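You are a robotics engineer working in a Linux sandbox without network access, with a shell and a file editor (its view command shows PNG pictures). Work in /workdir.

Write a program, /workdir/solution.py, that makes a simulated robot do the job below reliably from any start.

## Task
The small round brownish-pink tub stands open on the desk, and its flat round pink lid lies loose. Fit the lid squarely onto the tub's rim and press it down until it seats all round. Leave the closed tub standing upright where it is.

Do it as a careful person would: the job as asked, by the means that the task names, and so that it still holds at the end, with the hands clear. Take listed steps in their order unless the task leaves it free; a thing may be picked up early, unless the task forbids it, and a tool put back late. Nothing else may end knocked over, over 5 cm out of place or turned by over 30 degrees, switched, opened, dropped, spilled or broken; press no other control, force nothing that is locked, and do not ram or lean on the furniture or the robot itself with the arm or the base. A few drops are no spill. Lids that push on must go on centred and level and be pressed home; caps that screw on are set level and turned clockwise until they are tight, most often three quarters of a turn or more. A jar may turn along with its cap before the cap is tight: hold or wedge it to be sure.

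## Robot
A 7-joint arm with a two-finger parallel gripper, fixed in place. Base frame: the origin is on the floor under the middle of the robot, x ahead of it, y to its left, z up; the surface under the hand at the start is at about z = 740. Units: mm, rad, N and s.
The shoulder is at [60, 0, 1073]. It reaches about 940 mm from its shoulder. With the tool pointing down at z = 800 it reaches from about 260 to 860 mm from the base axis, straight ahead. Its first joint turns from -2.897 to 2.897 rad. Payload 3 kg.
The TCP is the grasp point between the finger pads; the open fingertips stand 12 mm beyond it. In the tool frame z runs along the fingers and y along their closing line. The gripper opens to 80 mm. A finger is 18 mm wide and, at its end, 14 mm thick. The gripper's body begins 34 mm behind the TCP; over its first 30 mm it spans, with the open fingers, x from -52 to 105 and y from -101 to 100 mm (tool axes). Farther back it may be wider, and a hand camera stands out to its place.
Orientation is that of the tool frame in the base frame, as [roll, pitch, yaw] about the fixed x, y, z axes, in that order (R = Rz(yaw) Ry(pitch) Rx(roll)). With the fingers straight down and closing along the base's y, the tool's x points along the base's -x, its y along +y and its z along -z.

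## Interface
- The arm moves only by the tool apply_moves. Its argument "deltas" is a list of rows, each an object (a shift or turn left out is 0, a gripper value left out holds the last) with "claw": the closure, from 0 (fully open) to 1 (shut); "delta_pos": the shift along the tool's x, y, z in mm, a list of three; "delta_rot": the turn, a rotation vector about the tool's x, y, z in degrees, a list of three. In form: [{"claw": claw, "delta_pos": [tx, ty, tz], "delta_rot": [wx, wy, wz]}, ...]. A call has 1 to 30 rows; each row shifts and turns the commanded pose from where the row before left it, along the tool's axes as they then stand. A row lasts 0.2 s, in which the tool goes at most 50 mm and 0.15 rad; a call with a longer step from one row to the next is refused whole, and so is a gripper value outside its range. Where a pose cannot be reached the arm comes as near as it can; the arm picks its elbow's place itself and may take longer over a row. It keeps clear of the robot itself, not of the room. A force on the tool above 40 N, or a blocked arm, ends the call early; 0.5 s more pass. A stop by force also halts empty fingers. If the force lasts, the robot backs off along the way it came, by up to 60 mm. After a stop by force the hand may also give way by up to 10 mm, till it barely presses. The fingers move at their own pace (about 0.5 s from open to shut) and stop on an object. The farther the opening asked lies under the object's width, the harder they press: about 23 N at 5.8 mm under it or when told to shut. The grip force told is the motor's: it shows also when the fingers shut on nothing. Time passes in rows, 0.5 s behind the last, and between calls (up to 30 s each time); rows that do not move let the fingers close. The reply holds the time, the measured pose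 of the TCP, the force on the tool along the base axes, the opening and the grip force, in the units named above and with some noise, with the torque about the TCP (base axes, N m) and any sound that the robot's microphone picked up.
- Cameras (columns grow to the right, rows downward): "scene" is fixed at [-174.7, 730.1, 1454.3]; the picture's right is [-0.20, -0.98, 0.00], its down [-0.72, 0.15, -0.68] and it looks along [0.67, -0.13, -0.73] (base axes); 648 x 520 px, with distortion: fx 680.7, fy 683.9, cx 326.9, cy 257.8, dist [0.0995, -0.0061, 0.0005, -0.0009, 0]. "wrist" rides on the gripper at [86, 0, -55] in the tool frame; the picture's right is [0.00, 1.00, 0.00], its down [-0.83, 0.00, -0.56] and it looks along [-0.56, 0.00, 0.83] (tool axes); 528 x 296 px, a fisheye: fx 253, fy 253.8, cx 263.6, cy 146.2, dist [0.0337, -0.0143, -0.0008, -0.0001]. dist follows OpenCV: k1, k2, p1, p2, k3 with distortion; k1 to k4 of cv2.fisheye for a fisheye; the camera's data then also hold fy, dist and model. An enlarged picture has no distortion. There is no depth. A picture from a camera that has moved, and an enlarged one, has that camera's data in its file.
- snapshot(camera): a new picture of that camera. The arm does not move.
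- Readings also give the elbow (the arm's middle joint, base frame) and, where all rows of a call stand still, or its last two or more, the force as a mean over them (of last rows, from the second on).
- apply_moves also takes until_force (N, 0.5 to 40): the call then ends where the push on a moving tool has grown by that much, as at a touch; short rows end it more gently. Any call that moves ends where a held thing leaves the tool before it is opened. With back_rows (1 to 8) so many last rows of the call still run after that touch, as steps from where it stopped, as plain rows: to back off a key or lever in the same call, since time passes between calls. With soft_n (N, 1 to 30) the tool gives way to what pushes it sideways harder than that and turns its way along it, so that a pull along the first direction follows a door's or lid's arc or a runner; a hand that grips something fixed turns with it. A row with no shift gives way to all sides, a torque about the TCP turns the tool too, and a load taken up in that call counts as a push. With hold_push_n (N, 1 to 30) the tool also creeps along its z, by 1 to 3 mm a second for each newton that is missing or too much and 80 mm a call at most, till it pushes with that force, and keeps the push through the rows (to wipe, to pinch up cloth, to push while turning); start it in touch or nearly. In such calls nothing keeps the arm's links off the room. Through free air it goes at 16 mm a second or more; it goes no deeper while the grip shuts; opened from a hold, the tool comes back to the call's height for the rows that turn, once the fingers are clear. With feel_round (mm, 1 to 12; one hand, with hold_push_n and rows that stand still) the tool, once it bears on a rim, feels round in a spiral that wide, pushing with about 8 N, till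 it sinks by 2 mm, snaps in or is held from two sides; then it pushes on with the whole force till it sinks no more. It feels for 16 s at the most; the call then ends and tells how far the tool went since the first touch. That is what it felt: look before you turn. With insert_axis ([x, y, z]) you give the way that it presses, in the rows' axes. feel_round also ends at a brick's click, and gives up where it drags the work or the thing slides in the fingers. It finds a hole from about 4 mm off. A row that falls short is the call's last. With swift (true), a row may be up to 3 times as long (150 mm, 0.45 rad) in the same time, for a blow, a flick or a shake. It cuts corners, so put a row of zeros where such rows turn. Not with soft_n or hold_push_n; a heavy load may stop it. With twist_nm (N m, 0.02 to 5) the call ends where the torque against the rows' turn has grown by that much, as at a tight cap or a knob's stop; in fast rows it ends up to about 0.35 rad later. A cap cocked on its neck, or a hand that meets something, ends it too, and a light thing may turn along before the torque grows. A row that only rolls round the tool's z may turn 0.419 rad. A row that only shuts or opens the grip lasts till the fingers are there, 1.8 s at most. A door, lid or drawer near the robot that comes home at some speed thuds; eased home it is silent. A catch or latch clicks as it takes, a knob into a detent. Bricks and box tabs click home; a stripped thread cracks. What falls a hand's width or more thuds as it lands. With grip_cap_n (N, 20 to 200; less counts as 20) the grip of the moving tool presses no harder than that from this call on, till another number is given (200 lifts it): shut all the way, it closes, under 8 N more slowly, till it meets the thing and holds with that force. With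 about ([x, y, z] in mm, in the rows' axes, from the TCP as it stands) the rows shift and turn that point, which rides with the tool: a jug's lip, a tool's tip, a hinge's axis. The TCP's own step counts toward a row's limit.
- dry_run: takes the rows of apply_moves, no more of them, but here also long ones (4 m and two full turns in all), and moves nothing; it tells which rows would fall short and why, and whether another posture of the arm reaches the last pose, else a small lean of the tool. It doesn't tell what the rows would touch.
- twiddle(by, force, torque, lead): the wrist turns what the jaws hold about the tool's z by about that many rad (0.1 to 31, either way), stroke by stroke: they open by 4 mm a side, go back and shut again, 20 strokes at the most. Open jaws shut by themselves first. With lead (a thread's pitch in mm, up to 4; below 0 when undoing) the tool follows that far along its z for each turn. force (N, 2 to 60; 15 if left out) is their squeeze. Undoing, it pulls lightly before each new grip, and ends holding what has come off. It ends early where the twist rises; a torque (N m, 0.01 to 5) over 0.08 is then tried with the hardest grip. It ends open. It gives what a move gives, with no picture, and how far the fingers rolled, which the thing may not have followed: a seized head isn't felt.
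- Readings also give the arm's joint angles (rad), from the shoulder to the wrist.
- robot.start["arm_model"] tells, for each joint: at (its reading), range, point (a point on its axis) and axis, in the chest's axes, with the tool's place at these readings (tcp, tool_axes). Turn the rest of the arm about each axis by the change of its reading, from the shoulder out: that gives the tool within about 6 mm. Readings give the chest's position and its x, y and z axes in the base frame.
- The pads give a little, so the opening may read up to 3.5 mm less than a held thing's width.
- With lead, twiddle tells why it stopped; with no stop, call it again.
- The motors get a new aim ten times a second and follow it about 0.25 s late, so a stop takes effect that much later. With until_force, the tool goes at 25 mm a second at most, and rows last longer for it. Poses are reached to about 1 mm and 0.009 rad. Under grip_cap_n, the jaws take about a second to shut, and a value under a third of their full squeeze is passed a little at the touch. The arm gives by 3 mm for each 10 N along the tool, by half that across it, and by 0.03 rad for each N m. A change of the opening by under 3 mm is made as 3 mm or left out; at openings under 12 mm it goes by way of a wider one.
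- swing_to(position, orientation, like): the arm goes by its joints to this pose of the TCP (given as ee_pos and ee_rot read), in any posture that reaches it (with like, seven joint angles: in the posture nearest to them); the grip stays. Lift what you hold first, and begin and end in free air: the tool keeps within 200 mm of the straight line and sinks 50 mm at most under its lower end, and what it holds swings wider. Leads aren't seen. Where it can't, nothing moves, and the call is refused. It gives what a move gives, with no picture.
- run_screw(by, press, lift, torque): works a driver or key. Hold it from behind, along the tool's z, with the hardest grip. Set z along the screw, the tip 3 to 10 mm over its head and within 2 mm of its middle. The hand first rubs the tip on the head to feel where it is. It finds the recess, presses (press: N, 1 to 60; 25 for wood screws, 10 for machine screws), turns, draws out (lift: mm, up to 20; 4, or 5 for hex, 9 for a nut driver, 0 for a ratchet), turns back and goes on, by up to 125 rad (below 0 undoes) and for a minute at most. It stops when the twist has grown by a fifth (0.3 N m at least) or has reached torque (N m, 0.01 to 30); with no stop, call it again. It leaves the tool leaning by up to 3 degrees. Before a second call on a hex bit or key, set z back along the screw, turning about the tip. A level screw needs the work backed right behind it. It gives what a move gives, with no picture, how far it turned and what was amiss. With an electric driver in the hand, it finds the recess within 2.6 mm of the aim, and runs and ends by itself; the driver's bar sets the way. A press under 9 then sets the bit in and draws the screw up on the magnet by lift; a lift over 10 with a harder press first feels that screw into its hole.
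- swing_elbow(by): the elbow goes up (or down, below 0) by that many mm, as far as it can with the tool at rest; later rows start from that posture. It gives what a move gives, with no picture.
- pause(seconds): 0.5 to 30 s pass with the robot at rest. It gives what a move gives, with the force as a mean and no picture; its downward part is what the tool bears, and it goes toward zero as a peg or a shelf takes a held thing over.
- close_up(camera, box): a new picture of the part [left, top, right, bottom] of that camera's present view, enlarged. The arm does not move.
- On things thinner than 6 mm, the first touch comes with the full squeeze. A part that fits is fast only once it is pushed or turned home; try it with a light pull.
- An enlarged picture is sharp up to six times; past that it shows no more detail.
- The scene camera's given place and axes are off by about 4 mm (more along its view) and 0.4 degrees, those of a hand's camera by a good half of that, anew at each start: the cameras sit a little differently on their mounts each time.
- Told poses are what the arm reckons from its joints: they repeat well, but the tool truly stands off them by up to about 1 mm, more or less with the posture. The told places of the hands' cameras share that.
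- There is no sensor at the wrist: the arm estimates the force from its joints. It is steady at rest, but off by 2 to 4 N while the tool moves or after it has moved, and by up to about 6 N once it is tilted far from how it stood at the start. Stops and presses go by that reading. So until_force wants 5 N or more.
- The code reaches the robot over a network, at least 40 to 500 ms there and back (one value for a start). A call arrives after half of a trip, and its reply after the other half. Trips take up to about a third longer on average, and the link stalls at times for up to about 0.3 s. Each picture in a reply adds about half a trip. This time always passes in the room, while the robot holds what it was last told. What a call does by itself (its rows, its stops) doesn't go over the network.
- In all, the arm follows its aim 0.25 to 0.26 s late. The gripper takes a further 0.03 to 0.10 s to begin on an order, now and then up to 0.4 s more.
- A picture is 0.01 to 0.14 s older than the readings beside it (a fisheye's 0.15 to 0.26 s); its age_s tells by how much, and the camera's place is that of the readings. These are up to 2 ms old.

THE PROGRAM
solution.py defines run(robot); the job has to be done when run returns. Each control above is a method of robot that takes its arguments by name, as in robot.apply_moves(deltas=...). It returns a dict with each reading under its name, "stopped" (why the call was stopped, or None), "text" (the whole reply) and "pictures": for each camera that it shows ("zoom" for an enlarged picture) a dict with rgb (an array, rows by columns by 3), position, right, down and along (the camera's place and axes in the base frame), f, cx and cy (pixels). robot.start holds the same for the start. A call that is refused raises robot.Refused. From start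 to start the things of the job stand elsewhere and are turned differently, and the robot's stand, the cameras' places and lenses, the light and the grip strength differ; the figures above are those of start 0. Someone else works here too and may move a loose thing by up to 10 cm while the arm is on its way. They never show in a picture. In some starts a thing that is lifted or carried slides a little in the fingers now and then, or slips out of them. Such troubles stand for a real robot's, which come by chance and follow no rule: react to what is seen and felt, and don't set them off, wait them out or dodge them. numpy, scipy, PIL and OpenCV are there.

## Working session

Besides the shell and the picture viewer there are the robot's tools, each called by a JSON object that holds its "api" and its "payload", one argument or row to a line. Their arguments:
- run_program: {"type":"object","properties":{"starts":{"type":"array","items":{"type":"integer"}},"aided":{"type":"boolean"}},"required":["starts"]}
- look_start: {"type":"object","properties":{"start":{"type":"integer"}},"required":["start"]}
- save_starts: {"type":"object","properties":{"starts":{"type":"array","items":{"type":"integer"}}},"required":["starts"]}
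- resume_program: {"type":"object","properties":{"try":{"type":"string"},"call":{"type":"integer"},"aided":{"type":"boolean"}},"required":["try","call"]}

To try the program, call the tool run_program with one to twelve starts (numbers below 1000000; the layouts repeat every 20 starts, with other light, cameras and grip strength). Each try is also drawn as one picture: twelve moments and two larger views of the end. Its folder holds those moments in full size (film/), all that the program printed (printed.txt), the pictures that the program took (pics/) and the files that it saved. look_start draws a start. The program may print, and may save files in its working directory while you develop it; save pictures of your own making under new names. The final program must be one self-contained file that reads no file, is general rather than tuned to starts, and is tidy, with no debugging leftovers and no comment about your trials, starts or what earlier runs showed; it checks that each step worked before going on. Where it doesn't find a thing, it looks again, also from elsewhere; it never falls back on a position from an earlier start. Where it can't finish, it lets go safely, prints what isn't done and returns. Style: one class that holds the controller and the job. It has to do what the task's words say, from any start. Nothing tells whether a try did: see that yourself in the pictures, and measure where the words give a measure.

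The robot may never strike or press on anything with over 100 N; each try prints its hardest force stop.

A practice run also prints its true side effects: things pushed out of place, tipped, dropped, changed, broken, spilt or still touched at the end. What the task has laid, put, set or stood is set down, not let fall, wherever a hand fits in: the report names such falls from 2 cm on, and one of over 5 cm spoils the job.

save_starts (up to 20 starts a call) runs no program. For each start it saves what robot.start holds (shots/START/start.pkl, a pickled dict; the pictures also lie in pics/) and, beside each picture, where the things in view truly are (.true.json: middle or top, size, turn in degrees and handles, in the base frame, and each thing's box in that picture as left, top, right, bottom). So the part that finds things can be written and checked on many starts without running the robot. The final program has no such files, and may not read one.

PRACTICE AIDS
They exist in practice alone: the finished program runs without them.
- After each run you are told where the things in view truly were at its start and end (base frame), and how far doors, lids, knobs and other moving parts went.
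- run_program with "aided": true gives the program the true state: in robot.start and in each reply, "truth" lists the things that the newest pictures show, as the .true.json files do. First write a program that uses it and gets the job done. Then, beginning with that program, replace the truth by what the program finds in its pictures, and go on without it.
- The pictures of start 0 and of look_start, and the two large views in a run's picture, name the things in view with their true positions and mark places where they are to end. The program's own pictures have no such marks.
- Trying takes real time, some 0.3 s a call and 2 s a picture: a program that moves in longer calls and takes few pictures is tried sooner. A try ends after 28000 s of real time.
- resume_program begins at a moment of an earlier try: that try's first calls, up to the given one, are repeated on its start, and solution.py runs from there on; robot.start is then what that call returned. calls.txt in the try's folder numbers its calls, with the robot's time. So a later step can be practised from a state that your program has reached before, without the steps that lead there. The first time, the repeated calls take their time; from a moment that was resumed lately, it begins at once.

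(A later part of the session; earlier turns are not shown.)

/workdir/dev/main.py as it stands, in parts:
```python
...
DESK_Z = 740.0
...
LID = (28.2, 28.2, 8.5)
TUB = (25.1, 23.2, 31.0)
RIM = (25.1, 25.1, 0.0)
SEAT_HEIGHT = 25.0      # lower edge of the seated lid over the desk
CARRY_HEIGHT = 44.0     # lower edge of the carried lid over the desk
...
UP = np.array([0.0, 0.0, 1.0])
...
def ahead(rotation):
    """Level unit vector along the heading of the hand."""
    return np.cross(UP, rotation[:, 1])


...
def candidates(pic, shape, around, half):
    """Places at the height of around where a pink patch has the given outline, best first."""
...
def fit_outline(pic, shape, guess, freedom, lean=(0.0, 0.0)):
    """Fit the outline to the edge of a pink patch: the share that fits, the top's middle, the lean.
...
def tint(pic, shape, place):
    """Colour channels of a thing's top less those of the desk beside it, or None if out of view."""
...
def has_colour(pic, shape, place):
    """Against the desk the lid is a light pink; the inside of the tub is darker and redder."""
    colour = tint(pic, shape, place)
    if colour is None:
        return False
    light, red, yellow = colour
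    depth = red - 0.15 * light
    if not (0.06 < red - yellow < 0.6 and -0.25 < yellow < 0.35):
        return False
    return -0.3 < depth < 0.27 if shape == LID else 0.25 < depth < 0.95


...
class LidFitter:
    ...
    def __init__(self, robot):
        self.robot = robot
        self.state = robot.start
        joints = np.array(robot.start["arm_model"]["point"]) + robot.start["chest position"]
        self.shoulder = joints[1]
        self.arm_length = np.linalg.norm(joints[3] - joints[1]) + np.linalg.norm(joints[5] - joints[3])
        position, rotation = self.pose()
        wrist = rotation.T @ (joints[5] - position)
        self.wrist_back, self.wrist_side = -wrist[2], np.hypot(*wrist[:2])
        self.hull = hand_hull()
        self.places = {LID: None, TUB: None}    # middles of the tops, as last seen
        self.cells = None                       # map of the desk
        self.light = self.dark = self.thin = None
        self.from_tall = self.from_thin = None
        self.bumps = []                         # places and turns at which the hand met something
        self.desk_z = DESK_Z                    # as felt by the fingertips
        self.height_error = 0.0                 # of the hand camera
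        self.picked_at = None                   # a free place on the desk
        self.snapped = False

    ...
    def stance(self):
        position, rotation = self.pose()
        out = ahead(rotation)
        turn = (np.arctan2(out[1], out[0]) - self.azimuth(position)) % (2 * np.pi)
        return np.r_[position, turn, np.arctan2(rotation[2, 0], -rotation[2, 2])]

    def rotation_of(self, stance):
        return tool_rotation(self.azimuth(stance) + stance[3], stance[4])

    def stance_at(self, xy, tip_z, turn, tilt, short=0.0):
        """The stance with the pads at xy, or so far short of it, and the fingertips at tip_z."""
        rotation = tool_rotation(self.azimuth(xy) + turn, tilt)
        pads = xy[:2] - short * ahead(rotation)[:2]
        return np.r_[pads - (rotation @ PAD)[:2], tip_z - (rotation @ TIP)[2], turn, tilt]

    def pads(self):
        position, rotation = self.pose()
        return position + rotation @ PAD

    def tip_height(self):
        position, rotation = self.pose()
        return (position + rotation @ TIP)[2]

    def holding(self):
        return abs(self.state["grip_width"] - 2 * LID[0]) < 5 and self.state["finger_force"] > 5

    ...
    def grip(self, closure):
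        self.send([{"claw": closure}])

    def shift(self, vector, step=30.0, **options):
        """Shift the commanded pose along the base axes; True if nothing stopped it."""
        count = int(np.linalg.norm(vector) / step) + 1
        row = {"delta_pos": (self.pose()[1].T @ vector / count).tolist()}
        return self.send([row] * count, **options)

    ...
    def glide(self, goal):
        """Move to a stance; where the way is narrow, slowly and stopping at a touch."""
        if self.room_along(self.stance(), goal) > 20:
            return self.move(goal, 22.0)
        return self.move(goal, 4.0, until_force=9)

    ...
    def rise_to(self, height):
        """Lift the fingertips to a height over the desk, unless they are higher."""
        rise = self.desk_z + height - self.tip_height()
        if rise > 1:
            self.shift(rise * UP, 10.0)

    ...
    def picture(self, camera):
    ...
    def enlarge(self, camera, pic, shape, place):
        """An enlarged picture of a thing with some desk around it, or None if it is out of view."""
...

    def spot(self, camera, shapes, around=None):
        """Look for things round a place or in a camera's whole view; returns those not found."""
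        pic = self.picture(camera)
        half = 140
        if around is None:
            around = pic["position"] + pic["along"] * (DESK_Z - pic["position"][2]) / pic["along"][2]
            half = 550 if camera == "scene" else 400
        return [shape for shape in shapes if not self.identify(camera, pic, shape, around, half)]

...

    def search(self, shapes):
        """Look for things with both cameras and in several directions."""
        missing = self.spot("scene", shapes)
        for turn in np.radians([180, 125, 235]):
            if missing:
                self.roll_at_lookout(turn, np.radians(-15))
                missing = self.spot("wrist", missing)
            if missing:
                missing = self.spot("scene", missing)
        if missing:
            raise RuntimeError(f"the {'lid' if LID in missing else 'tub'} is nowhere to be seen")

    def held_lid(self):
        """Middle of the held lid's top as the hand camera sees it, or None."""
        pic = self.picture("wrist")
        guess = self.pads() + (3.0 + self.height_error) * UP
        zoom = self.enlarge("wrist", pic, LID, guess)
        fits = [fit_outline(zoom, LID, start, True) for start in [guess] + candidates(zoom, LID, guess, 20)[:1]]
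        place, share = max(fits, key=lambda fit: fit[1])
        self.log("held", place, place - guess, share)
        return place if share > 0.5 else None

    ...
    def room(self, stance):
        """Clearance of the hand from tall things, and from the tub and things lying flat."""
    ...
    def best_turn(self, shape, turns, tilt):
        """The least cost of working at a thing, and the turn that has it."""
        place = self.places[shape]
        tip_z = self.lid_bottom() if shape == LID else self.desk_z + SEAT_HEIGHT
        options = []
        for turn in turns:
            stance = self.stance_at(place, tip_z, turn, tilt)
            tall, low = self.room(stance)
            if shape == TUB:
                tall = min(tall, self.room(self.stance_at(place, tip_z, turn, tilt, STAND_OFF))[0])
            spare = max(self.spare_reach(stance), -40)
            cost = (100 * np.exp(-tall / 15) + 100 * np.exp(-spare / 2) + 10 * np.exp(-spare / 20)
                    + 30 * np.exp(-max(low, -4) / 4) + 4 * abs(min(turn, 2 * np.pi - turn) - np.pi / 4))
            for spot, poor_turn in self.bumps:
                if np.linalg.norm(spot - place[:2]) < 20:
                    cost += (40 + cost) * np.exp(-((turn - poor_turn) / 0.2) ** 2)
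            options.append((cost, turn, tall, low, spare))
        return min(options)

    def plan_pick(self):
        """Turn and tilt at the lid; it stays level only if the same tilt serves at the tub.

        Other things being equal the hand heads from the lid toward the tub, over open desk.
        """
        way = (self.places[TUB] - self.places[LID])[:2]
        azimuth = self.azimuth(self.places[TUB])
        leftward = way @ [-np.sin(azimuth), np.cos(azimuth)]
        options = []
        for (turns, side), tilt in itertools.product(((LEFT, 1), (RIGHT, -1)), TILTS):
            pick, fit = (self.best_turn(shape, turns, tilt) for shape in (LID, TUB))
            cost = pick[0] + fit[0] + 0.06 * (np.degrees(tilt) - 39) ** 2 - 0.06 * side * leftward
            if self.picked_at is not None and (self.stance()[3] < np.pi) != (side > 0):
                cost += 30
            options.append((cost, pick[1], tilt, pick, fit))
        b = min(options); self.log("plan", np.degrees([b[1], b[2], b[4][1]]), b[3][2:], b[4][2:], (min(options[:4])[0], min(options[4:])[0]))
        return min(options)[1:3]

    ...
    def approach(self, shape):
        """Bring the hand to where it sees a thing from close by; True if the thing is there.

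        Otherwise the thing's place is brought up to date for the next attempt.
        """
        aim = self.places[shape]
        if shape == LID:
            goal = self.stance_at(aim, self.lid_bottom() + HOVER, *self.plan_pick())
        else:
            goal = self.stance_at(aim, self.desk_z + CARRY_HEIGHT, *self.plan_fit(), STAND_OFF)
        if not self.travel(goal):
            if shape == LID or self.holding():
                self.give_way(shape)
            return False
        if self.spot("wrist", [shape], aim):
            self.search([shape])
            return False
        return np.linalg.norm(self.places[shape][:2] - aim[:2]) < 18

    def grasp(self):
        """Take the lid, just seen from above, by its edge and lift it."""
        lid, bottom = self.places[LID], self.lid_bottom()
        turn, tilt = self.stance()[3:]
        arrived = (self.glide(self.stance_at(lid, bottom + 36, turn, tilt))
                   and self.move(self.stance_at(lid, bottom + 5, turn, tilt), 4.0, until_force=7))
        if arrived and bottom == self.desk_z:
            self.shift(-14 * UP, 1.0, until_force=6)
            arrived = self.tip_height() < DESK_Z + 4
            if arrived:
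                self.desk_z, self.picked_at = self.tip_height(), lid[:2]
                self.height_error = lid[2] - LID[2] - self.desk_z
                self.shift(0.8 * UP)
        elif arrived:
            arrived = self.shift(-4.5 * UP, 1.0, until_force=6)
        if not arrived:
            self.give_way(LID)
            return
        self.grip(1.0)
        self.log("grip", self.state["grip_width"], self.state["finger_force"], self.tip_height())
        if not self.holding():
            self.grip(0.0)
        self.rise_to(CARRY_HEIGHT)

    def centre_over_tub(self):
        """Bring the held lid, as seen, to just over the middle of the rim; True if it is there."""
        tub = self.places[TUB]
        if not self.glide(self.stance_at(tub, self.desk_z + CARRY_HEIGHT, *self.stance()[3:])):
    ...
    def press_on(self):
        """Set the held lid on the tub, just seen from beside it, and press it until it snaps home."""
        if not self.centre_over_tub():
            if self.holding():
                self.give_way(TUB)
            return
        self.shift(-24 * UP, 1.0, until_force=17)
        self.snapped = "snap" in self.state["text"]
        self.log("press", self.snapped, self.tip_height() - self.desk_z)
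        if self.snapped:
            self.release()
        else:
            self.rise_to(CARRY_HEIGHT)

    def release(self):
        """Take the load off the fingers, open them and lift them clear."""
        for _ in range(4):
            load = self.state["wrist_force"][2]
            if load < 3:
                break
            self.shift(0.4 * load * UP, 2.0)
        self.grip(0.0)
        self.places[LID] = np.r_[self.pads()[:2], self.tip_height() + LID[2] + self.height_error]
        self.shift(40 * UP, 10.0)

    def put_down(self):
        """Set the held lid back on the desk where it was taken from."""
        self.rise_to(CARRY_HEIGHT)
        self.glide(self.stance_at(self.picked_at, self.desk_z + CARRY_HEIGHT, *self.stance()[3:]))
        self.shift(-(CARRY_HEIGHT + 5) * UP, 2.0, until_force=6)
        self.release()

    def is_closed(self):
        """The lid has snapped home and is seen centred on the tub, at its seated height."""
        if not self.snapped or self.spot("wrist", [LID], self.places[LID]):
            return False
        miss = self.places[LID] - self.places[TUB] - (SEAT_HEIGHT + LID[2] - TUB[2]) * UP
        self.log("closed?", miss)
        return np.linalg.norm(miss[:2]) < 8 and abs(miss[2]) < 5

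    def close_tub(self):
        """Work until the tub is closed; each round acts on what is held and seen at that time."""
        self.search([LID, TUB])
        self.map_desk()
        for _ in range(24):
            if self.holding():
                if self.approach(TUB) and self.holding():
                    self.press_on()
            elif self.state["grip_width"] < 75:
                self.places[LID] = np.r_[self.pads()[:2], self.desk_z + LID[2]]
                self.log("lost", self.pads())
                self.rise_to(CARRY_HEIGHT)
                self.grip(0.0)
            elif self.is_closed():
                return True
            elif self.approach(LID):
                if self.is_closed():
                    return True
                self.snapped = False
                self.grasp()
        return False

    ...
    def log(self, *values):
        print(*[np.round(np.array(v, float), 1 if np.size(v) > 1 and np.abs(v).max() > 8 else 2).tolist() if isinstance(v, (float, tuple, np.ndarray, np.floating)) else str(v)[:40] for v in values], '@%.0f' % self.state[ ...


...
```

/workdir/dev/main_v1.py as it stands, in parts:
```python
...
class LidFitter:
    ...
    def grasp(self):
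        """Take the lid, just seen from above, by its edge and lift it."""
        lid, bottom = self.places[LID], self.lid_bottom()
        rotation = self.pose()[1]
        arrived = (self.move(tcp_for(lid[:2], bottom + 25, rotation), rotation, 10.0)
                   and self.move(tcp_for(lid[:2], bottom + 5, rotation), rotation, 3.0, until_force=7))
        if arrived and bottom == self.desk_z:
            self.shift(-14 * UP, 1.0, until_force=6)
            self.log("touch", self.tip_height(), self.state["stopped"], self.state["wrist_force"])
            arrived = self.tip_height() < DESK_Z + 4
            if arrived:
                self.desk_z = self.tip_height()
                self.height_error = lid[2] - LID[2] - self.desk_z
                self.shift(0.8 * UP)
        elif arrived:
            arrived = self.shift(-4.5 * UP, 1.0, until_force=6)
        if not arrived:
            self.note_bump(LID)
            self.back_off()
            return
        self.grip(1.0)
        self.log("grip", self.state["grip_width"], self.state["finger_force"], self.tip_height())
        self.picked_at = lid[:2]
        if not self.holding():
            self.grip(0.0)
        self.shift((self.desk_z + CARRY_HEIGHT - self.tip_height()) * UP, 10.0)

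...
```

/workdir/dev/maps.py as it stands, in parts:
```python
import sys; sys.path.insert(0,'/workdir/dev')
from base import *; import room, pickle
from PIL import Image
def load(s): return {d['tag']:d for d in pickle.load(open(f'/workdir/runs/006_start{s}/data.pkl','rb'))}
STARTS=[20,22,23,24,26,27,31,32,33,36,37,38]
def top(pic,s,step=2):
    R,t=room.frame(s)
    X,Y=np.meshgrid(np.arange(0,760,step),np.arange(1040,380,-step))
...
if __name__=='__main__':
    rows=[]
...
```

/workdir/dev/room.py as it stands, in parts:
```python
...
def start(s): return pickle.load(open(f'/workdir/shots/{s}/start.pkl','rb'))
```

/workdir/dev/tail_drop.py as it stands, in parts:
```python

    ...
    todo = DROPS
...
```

```bash
cd /workdir; python - <<'E'
s=open('dev/main.py').read()
def rep(a,b):
    global s
    assert s.count(a)==1,(s.count(a),a)
    s=s.replace(a,b)
a=s.index('    def spot(self'); b=s.index('    def search(self')
s=s[:a]+'''    def spot(self, camera, shapes, half=140):
        """Look for things round their last places, or else anywhere; returns those not found."""
        pic = self.picture(camera)
        middle = pic["position"] + pic["along"] * (DESK_Z - pic["position"][2]) / pic["along"][2]
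        areas = {shape: (middle, 550) if place is None else (place, half) for shape, place in self.places.items()}
        return [shape for shape in shapes if not self.identify(camera, pic, shape, *areas[shape])]

    def likely_places(self, pic, shape, around, half):
        """Places within reach that show a thing's outline and colour; a lid once moved may be on the tub."""
        tops = [DESK_Z + shape[2]]
        if shape == LID and self.free_spot is not None:
            tops.insert(0 if self.snapped else 1, DESK_Z + SEAT_HEIGHT + LID[2])
        for top in tops:
            found = candidates(pic, shape, np.r_[around[:2], top], half)
            yield from [place for place in found if has_colour(pic, shape, place)
                        and np.linalg.norm(place - self.shoulder) < self.arm_length + 350][:3]

    def measure(self, zoom, shape, guess):
        """Best fit of a thing in an enlarged picture; a lid that touches the tub may lean."""
        near = np.linalg.norm(guess - zoom["position"]) < 230
        fits = [fit_outline(zoom, RIM if near and shape == TUB else shape, guess, 3 if near else 2)]
        if shape == LID and self.free_spot is not None and fits[0][0] < 0.8:
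            x, y = (self.places[TUB] - guess)[:2]
            if np.hypot(x, y) < 70:
                axis = np.array([y, -x]) / (np.hypot(x, y) + 1e-6)
                fits += [fit_outline(zoom, LID, guess, 5 if near else 2, angle * axis) for angle in (35, -15)]
        return max(fits, key=lambda fit: fit[0])

    def identify(self, camera, pic, shape, around, half):
        """Check likely places in a picture one by one; True if the thing was found and noted."""
        best = 0.5
        for guess in self.likely_places(pic, shape, around, half):
            zoom = self.enlarge(camera, pic, shape, guess)
            if zoom is None:
                continue
            share, place, lean = self.measure(zoom, shape, guess)
            self.log("spot", camera, shape == LID, place, share, lean, tint(zoom, shape, place))
            if share > best and abs(place[2] - guess[2]) < 20 and has_colour(zoom, shape, place):
                best, self.places[shape] = share, place
                if shape == LID:
                    self.lean = lean
            if best > 0.7:
                break
        return best > 0.5

'''+s[b:]
rep('''        missing = self.spot("scene", shapes)''','''        missing = self.spot("scene", shapes, 300)''')
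rep('''self.spot("wrist", missing)''','''self.spot("wrist", missing, 300)''')
rep('''self.spot("scene", missing)''','''self.spot("scene", missing, 300)''')
rep('''self.spot("wrist", [shape], aim)''','''self.spot("wrist", [shape])''')
rep('''self.spot("wrist", [LID], self.places[LID])''','''self.spot("wrist", [LID])''')
rep('''        fits = [fit_outline(zoom, LID, start, True) for start in [guess] + candidates(zoom, LID, guess, 20)[:1]]
        place, share = max(fits, key=lambda fit: fit[1])
''','''        fits = [fit_outline(zoom, LID, start, 3) for start in [guess] + candidates(zoom, LID, guess, 20)[:1]]
        share, place, _ = max(fits, key=lambda fit: fit[0])
''')
rep('''        self.picked_at = None                   # a free place on the desk
''','''        self.free_spot = None                   # where the lid was first taken from
        self.lean = np.zeros(2)                 # of the loose lid, in degrees about x and y
        self.presses = 0
''')
rep('''                self.desk_z, self.picked_at = self.tip_height(), lid[:2]
                self.height_error = lid[2] - LID[2] - self.desk_z
''','''                self.desk_z = self.tip_height()
                if self.free_spot is None:
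                    self.free_spot, self.height_error = lid[:2], lid[2] - LID[2] - self.desk_z
''')
rep("if self.picked_at is not None and (self.stance()","if self.free_spot is not None and (self.stance()")
rep('''            self.grip(0.0)
        self.rise_to(CARRY_HEIGHT)

    def centre''','''            self.grip(0.0)
        self.rise_to(CARRY_HEIGHT)
        if self.holding() and np.linalg.norm(self.lean) > 20:
            self.put_down()

    def centre''')
rep('''        """Set the held lid back on the desk where it was taken from."""
        self.rise_to(CARRY_HEIGHT)
        self.glide(self.stance_at(self.picked_at, self.desk_z + CARRY_HEIGHT, *self.stance()[3:]))
        self.shift(-(CARRY_HEIGHT + 5) * UP, 2.0, until_force=6)
''','''        """Set the held lid back where it was first taken from, clear of the tub; there it lies level."""
        tub = self.places[TUB][:2]
        away = self.free_spot - tub
        spot = tub + away * max(1.0, 75 / np.linalg.norm(away))
        self.rise_to(CARRY_HEIGHT + 5)
        self.glide(self.stance_at(spot, self.tip_height(), *self.stance()[3:]))
        self.shift(-(CARRY_HEIGHT + 10) * UP, 2.0, until_force=6)
''')
rep('''            for spot, poor_turn in self.bumps:''','''            if shape == LID:
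                cost += 0.05 * (self.lean @ ahead(self.rotation_of(stance))[:2]) ** 2
            for spot, poor_turn in self.bumps:''')
rep('''        self.shift(-24 * UP, 1.0, until_force=17)
''','''        self.shift(-24 * UP, 1.0, until_force=min(17 + 3 * self.presses, 26))
        self.presses += 1
''')
rep('''        self.places[LID] = np.r_[self.pads()[:2], self.tip_height() + LID[2] + self.height_error]
''','''        self.places[LID] = np.r_[self.pads()[:2], self.tip_height() + LID[2] + self.height_error]
        self.lean = np.zeros(2)
''')
rep('''    if not (0.06 < red - yellow < 0.6 and -0.25 < yellow < 0.35):''','''    if not (red > 0.01 and 0.06 < red - yellow < 0.6 and -0.25 < yellow < 0.35):''')
open('dev/main.py','w').write(s)
E
grep -n "picked_at" dev/main.py; ls dev; cat dev/t_scene.py 2>/dev/null | head -40
```

```text
base.py
base2.py
base3.py
collect_old.py
feas.py
ik.py
lg.sh
main.py
main_v1.py
main_v2.py
maps.py
overlay.py
plan.txt
prof.py
room.py
show.py
t16.py
t_cal.py
t_fit.py
t_lean.py
t_map.py
t_near.py
t_res.py
t_rim.py
t_scene.py
t_scene2.py
t_spot.py
t_tol.py
tail_drop.py
top.py
vis.py
from maps import load, STARTS, room
from vis import *
import warnings,time; warnings.simplefilter('ignore')
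np.set_printoptions(linewidth=200,precision=2,suppress=True,floatmode='fixed')
for s in range(20):
    pic=room.start(s)['pictures']['scene']
    # where the axis meets the desk
    c=(pic['position']+pic['along']*(740-pic['position'][2])/pic['along'][2])[:2]
    t0=time.time(); out=[]
    for shape,tr in ((LID,room.lid(s)),(TUB,room.tub(s))):
        f=candidates(pic,shape,DESK_Z+shape[2],c,550,5)
        out.append(' '.join(('*' if np.linalg.norm(xy-tr)<15 else 'o' if min(np.linalg.norm(xy-room.lid(s)),np.linalg.norm(xy-room.tub(s)))<40 else ' ')+'%.2f'%sc for sc,xy in f))
    print(s,np.round(c),'|'.join(out),round(time.time()-t0,1))
```

```bash
cd /workdir; python - <<'E'
s=open('dev/main.py').read()
def rep(a,b):
    global s
    assert s.count(a)==1,(s.count(a),a)
    s=s.replace(a,b)
rep("        aim = self.places[shape]\n","        aim, lean = self.places[shape], self.lean\n")
rep("        return np.linalg.norm(self.places[shape][:2] - aim[:2]) < 18\n","        return np.linalg.norm(self.places[shape][:2] - aim[:2]) < 18 and np.linalg.norm(self.lean - lean) < 20\n")
open('dev/main.py','w').write(s)
E
cat > dev/t_col.py <<'E'
import sys,pickle,glob,json; sys.path.insert(0,'/workdir/dev')
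from main import *; import room
np.set_printoptions(precision=2,suppress=True)
for s in range(20):
    pic=room.start(s)['pictures']['scene']; out=[]
    for shape,tr in ((LID,room.lid(s)),(TUB,room.tub(s))):
        c=candidates(pic,shape,np.r_[tr[:2],740+shape[2]],25)
        out.append('%s %s'%(tint(pic,shape,c[0]),has_colour(pic,shape,c[0])) if c else 'none')
    print(s,*out)
E
python dev/t_col.py; cat runs/00[78]*/log.txt runs/01*/log.txt | grep -E "^spot .* True" | awk '{ if ($7+0>0.5) print }' | grep -oE "\[[^]]*\] @" | tr -d '[],@' | awk '{print $2}' | sort -n | head -5 | tr '\n' ' '
(cat dev/main.py; echo "DROPS=[(45,0),(36,5),(28,-5),(18,0),(30,25)]"; cat dev/tail_drop.py) > solution.py
```

```text
0 [-0.06  0.11 -0.11] True [-0.69  0.29 -0.08] True
1 [-0.08  0.11 -0.12] True [-0.67  0.27 -0.08] True
2 [-0.04  0.1  -0.11] True [-0.69  0.28 -0.04] True
3 [-0.06  0.09 -0.08] True [-1.36  0.39  0.07] True
4 [-0.07  0.11 -0.11] True [-0.72  0.25 -0.06] True
5 [-0.04  0.11 -0.1 ] True [-0.7   0.3  -0.04] True
6 [ 0.47 -0.09 -0.19] False [-1.49  0.43  0.08] True
7 [-0.03  0.11 -0.13] True [-0.72  0.28 -0.07] True
8 [ 0.08  0.02 -0.13] True [-1.26  0.34  0.02] True
9 [-0.05  0.11 -0.12] True [-0.69  0.28 -0.08] True
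10 [-0.06  0.12 -0.13] True [-0.66  0.27 -0.08] True
11 [-0.11  0.12 -0.08] True [-1.23  0.36  0.02] True
12 [-0.05  0.12 -0.12] True [-0.68  0.27 -0.08] True
13 [-0.03  0.1  -0.11] True [-0.68  0.26 -0.06] True
14 [-0.05  0.11 -0.11] True [-0.67  0.29 -0.07] True
15 [-0.05  0.11 -0.13] True [-0.65  0.26 -0.08] True
16 [-0.16  0.12 -0.11] True [-0.81  0.28 -0.07] True
17 [-0.05  0.1  -0.11] True [-0.75  0.27 -0.05] True
18 [-0.05  0.11 -0.12] True [-0.69  0.28 -0.09] True
19 [-0.12  0.13 -0.09] True [-1.39  0.32 -0.01] True
-0.03 -0.03 0.09 0.1 0.1 
```

{"api": "run_program", "payload": {
  "starts": [79],
  "aided": true
}}

```text
start 79: the program ran to its end; ended at 226 s after 172 calls; force stops 0; side effects: none; picture: runs/012_start79/film.png
truly, at the start (base frame, mm): small tub middle [324.0, 716.0, 756.0], turned -73.0 degrees; wire nippers handle middle [417.0, 582.0, 746.0], turned to -0.0 degrees (shut 0.0, open 32.0); spares box middle [750.0, 410.0, 830.0], turned -90.0 degrees; wire nippers middle [396.0, 594.0, 746.0], turned 0.0 degrees; lid middle [290.0, 610.0, 745.0], turned 0.0 degrees; cleaning dish middle [620.0, -10.0, 758.0], turned 0.0 degrees; case screw middle [386.0, 669.0, 743.0], turned 0.0 degrees
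truly, at the end (base frame, mm): small tub middle [321.0, 716.0, 756.0], turned -76.0 degrees; wire nippers middle [396.0, 594.0, 746.0], turned 0.0 degrees; lid middle [349.0, 699.0, 763.0], turned 1.0 degrees; wire nippers handle middle [417.0, 582.0, 746.0], turned to -0.0 degrees (shut 0.0, open 32.0); case screw middle [386.0, 669.0, 743.0], turned 0.0 degrees; bottom front fan rotor middle [192.0, 822.0, 869.0], turned to -0.0 degrees (shut 0.0, open 360.0); small pliers middle [446.0, 799.0, 747.0], turned 0.0 degrees; combination pliers middle [499.0, 794.0, 746.0], turned 0.0 degrees; small pliers handle middle [479.0, 791.0, 754.0], turned to 0.0 degrees (shut 0.0, open 32.0); middle front fan rotor middle [192.0, 823.0, 988.0], turned to -0.0 degrees (shut 0.0, open 360.0); long screwdriver middle [549.0, 802.0, 753.0], turned -175.0 degrees; combination pliers handle middle [521.0, 771.0, 746.0], turned to 0.0 degrees (shut 0.0, open 32.0); right mouse button middle [35.0, 701.0, 766.0], slid to -0.0 (shut 0.0, open 1.0); wireless mouse middle [21.0, 675.0, 761.0], turned -1.0 degrees; scroll wheel middle [21.0, 706.0, 767.0], turned to -0.0 degrees (shut 0.0, open 360.0); long-handled pliers handle middle [460.0, 852.0, 745.0], turned to 0.0 degrees (shut 0.0, open 32.0)
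truly, parts that move: wire nippers handle turns from 0 (shut) to 32 (open) degrees: -0 at the start, -0 to -0 on the way, -0 at the end; middle front fan rotor turns from 0 (shut) to 360 (open) degrees: -0 at the start, -0 to -0 on the way, -0 at the end; glass side door turns from 0 (shut) to 110 (open) degrees: -0 at the start, -0 to -0 on the way, -0 at the end; bottom front fan rotor turns from 0 (shut) to 360 (open) degrees: -0 at the start, -0 to -0 on the way, -0 at the end; right mouse button slides from 0 (shut) to 1 (open) mm: -0 at the start, -0 to -0 on the way, -0 at the end; left mouse button slides from 0 (shut) to 1 (open) mm: -0 at the start, -0 to -0 on the way, -0 at the end; small pliers handle turns from 0 (shut) to 32 (open) degrees: 0 at the start, 0 to 0 on the way, 0 at the end; combination pliers handle turns from 0 (shut) to 32 (open) degrees: 0 at the start, 0 to 0 on the way, 0 at the end
The tub is not closed: the lid would not seat.
```

```bash
cd /workdir; grep -v "^travel" runs/012_start79/log.txt | cut -c1-150 | head -90
```

```text
spot scene True [300.3, 612.0, 748.5] 0.96 [0.0, 0.0] [-0.06, 0.12, -0.12] @0
spot scene False [335.0, 718.9, 771.0] 0.93 [0.0, 0.0] [-0.68, 0.3, -0.07] @0
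plan [25.0, 40.0, 45.0] [122.1, 12.3, 211.8] [88.1, 14.9, 97.9] [3.6, 38.7] @6
spot wrist True [288.4, 612.5, 744.8] 1.0 [0.0, 0.0] [-0.29, 0.13, -0.07] @16
  stop row 10: the force on the tool changed by [289.5, 610.5, 754.5, 0.4, 0.7] [-1.0, -1.6, 0.1] @24
grip 57.3 30.2 739.83 @26
planfit 45.0 [88.1, 14.7, 98.0] 1.12 37.89 @28
spot wrist False [321.9, 718.5, 766.8] 1.0 [0.0, 0.0] [-0.91, 0.32, -0.03] @30
DROP 45 0 @31
TRUTH {'small tub': ([324.0, 716.0, 756.0], 0), 'lid': ([338.0, 688.0, 763.0], 42)}
lost [340.9, 677.8, 813.3] @35
plan [62.5, 35.0, 45.0] [95.6, 7.1, 98.0] [75.3, 10.0, 97.5] [8.8, 181.4] @36
spot wrist True [337.2, 687.4, 761.7] 0.7 [36.5, 18.3] [-0.1, 0.13, -0.08] @38
spot wrist True [337.2, 686.8, 762.8] 0.67 [38.3, 19.0] [-0.12, 0.13, -0.08] @38
plan [45.0, 40.0, 45.0] [103.7, 10.5, 123.0] [77.1, 10.0, 102.5] [4.3, 260.3] @38
spot wrist True [337.2, 687.3, 761.5] 0.72 [37.3, 18.8] [-0.16, 0.13, -0.07] @41
grip 57.0 30.2 757.22 @49
  stop row 19: the force on the tool changed by [288.6, 612.5, 771.2, 0.8, 0.7] [-0.2, -0.7, 0.5] @57
plan [45.0, 40.0, 45.0] [111.8, 19.3, 205.2] [77.1, 10.0, 102.5] [3.2, 93.7] @60
spot wrist True [284.4, 609.6, 745.0] 1.0 [0.0, 0.0] [-0.23, 0.13, -0.08] @61
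  stop row 9: the force on the tool changed by  [285.3, 608.6, 754.4, 0.8, 0.7] [0.1, -1.2, 0.2] @68
grip 56.8 30.4 740.12 @71
planfit 45.0 [77.1, 12.6, 102.5] 1.94 63.97 @72
spot wrist False [321.8, 718.6, 767.0] 1.0 [0.0, 0.0] [-0.86, 0.29, -0.04] @74
DROP 36 5 @76
TRUTH {'small tub': ([324.0, 716.0, 756.0], 0), 'lid': ([340.0, 688.0, 763.0], 42)}
lost [341.6, 687.6, 813.4] @80
plan [60.0, 40.0, 45.0] [101.3, 9.0, 95.2] [77.1, 10.0, 102.4] [5.8, 184.6] @81
spot wrist True [338.5, 687.9, 761.6] 0.71 [35.3, 19.9] [-0.14, 0.13, -0.08] @82
plan [52.5, 40.0, 45.0] [101.6, 10.5, 112.2] [77.1, 10.0, 102.4] [4.5, 262.7] @82
spot wrist True [338.9, 688.1, 761.4] 0.73 [35.9, 20.1] [-0.15, 0.12, -0.08] @84
grip 57.4 30.2 756.12 @92
  stop row 20: the force on the tool changed by [287.8, 612.6, 768.7, 0.9, 0.7] [0.9, -1.4, -0.8] @101
plan [45.0, 40.0, 45.0] [110.8, 17.7, 204.8] [77.1, 10.0, 102.4] [3.4, 94.5] @104
spot wrist True [283.5, 623.1, 745.3] 1.0 [0.0, 0.0] [-0.19, 0.12, -0.09] @105
  stop row 10: the force on the tool changed by [283.9, 621.5, 754.4, 0.8, 0.7] [-0.2, -2.8, -1.3] @112
grip 56.8 30.2 740.32 @115
planfit 47.5 [79.2, 14.1, 99.4] 1.64 64.56 @117
spot wrist False [320.6, 718.4, 767.2] 1.0 [0.0, 0.0] [-0.86, 0.3, -0.03] @118
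DROP 28 -5 @120
TRUTH {'small tub': ([323.0, 716.0, 756.0], 0), 'lid': ([333.0, 685.0, 763.0], 41)}
lost [329.3, 691.3, 813.7] @124
plan [47.5, 40.0, 45.0] [92.9, 4.5, 114.4] [77.1, 10.0, 102.9] [12.3, 191.6] @125
spot wrist True [331.5, 684.8, 761.9] 0.74 [38.4, 13.4] [-0.17, 0.13, -0.07] @126
plan [52.5, 40.0, 45.0] [95.0, 9.6, 117.5] [77.1, 10.0, 102.9] [8.7, 255.5] @126
spot wrist True [332.0, 684.6, 761.1] 0.73 [38.6, 13.4] [-0.12, 0.13, -0.07] @128
grip 57.0 29.7 755.82 @136
  stop row 21: the force on the tool changed by [287.7, 612.6, 770.0, 0.9, 0.7] [-1.5, -2.3, -0.9] @145
plan [45.0, 40.0, 45.0] [110.8, 18.1, 205.3] [77.1, 10.0, 102.9] [3.3, 96.1] @148
spot wrist True [285.1, 618.5, 745.2] 1.0 [0.0, 0.0] [-0.19, 0.12, -0.09] @149
  stop row 9: the force on the tool changed by  [285.0, 617.2, 754.3, 0.8, 0.7] [-0.4, -3.3, 0.1] @156
grip 57.1 30.2 740.22 @159
planfit 47.5 [78.0, 12.9, 99.7] 1.99 64.11 @160
spot wrist False [319.1, 718.3, 767.3] 1.0 [0.0, 0.0] [-0.85, 0.29, -0.04] @162
DROP 18 0 @164
TRUTH {'small tub': ([321.0, 716.0, 756.0], 0), 'lid': ([335.0, 685.0, 763.0], 41)}
lost [327.1, 702.4, 813.6] @168
plan [37.5, 35.0, 45.0] [85.2, 7.1, 111.0] [72.2, 10.0, 98.5] [9.5, 198.2] @169
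spot wrist True [333.1, 685.9, 761.8] 0.71 [35.5, 15.1] [-0.18, 0.13, -0.06] @170
plan [52.5, 40.0, 45.0] [96.5, 9.6, 116.0] [75.9, 10.0, 103.5] [6.5, 256.4] @170
spot wrist True [333.2, 685.0, 761.5] 0.73 [37.6, 16.1] [-0.14, 0.12, -0.08] @173
grip 57.0 30.0 756.72 @180
lost [333.7, 684.7, 788.4] @182
plan [30.0, 40.0, 45.0] [96.5, 4.5, 134.7] [75.9, 10.0, 103.5] [18.2, 264.6] @183
spot wrist True [327.8, 684.5, 761.6] 0.77 [39.9, 10.1] [-0.15, 0.13, -0.04] @184
grip 57.6 29.7 757.42 @192
  stop row 19: the force on the tool changed by [288.5, 612.9, 770.9, 0.5, 0.7] [-0.2, -1.4, -1.1] @201
plan [45.0, 40.0, 45.0] [111.8, 19.3, 204.6] [75.9, 10.0, 103.5] [3.1, 102.2] @203
spot wrist True [286.0, 614.6, 745.5] 1.0 [0.0, 0.0] [-0.21, 0.13, -0.08] @205
  stop row 9: the force on the tool changed by  [286.6, 612.9, 754.5, 0.8, 0.7] [0.3, -1.6, -0.7] @212
grip 57.1 29.8 740.53 @214
planfit 45.0 [75.9, 12.9, 103.7] 1.89 69.0 @216
spot wrist False [319.0, 718.5, 767.1] 1.0 [0.0, 0.0] [-0.86, 0.29, -0.04] @218
DROP 30 25 @220
TRUTH {'small tub': ([321.0, 716.0, 756.0], 0), 'lid': ([349.0, 699.0, 763.0], 41)}
```

```bash
cd /workdir; sed -i 's/for _ in range(24):/for _ in range(30):/' dev/main.py; cp dev/main.py solution.py; cat dev/lg.sh
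```

```text
for d in /workdir/runs/$1_start*; do echo "== ${d##*/}"; grep -v "^spot scene" $d/log.txt | sed 's/: the force on the tool changed by as much.\{0,3\}//; s/  */ /g; s/\[ /[/g; s/ \]/]/g' | cut -c1-120 | grep -E "${2:-.}"; done
```

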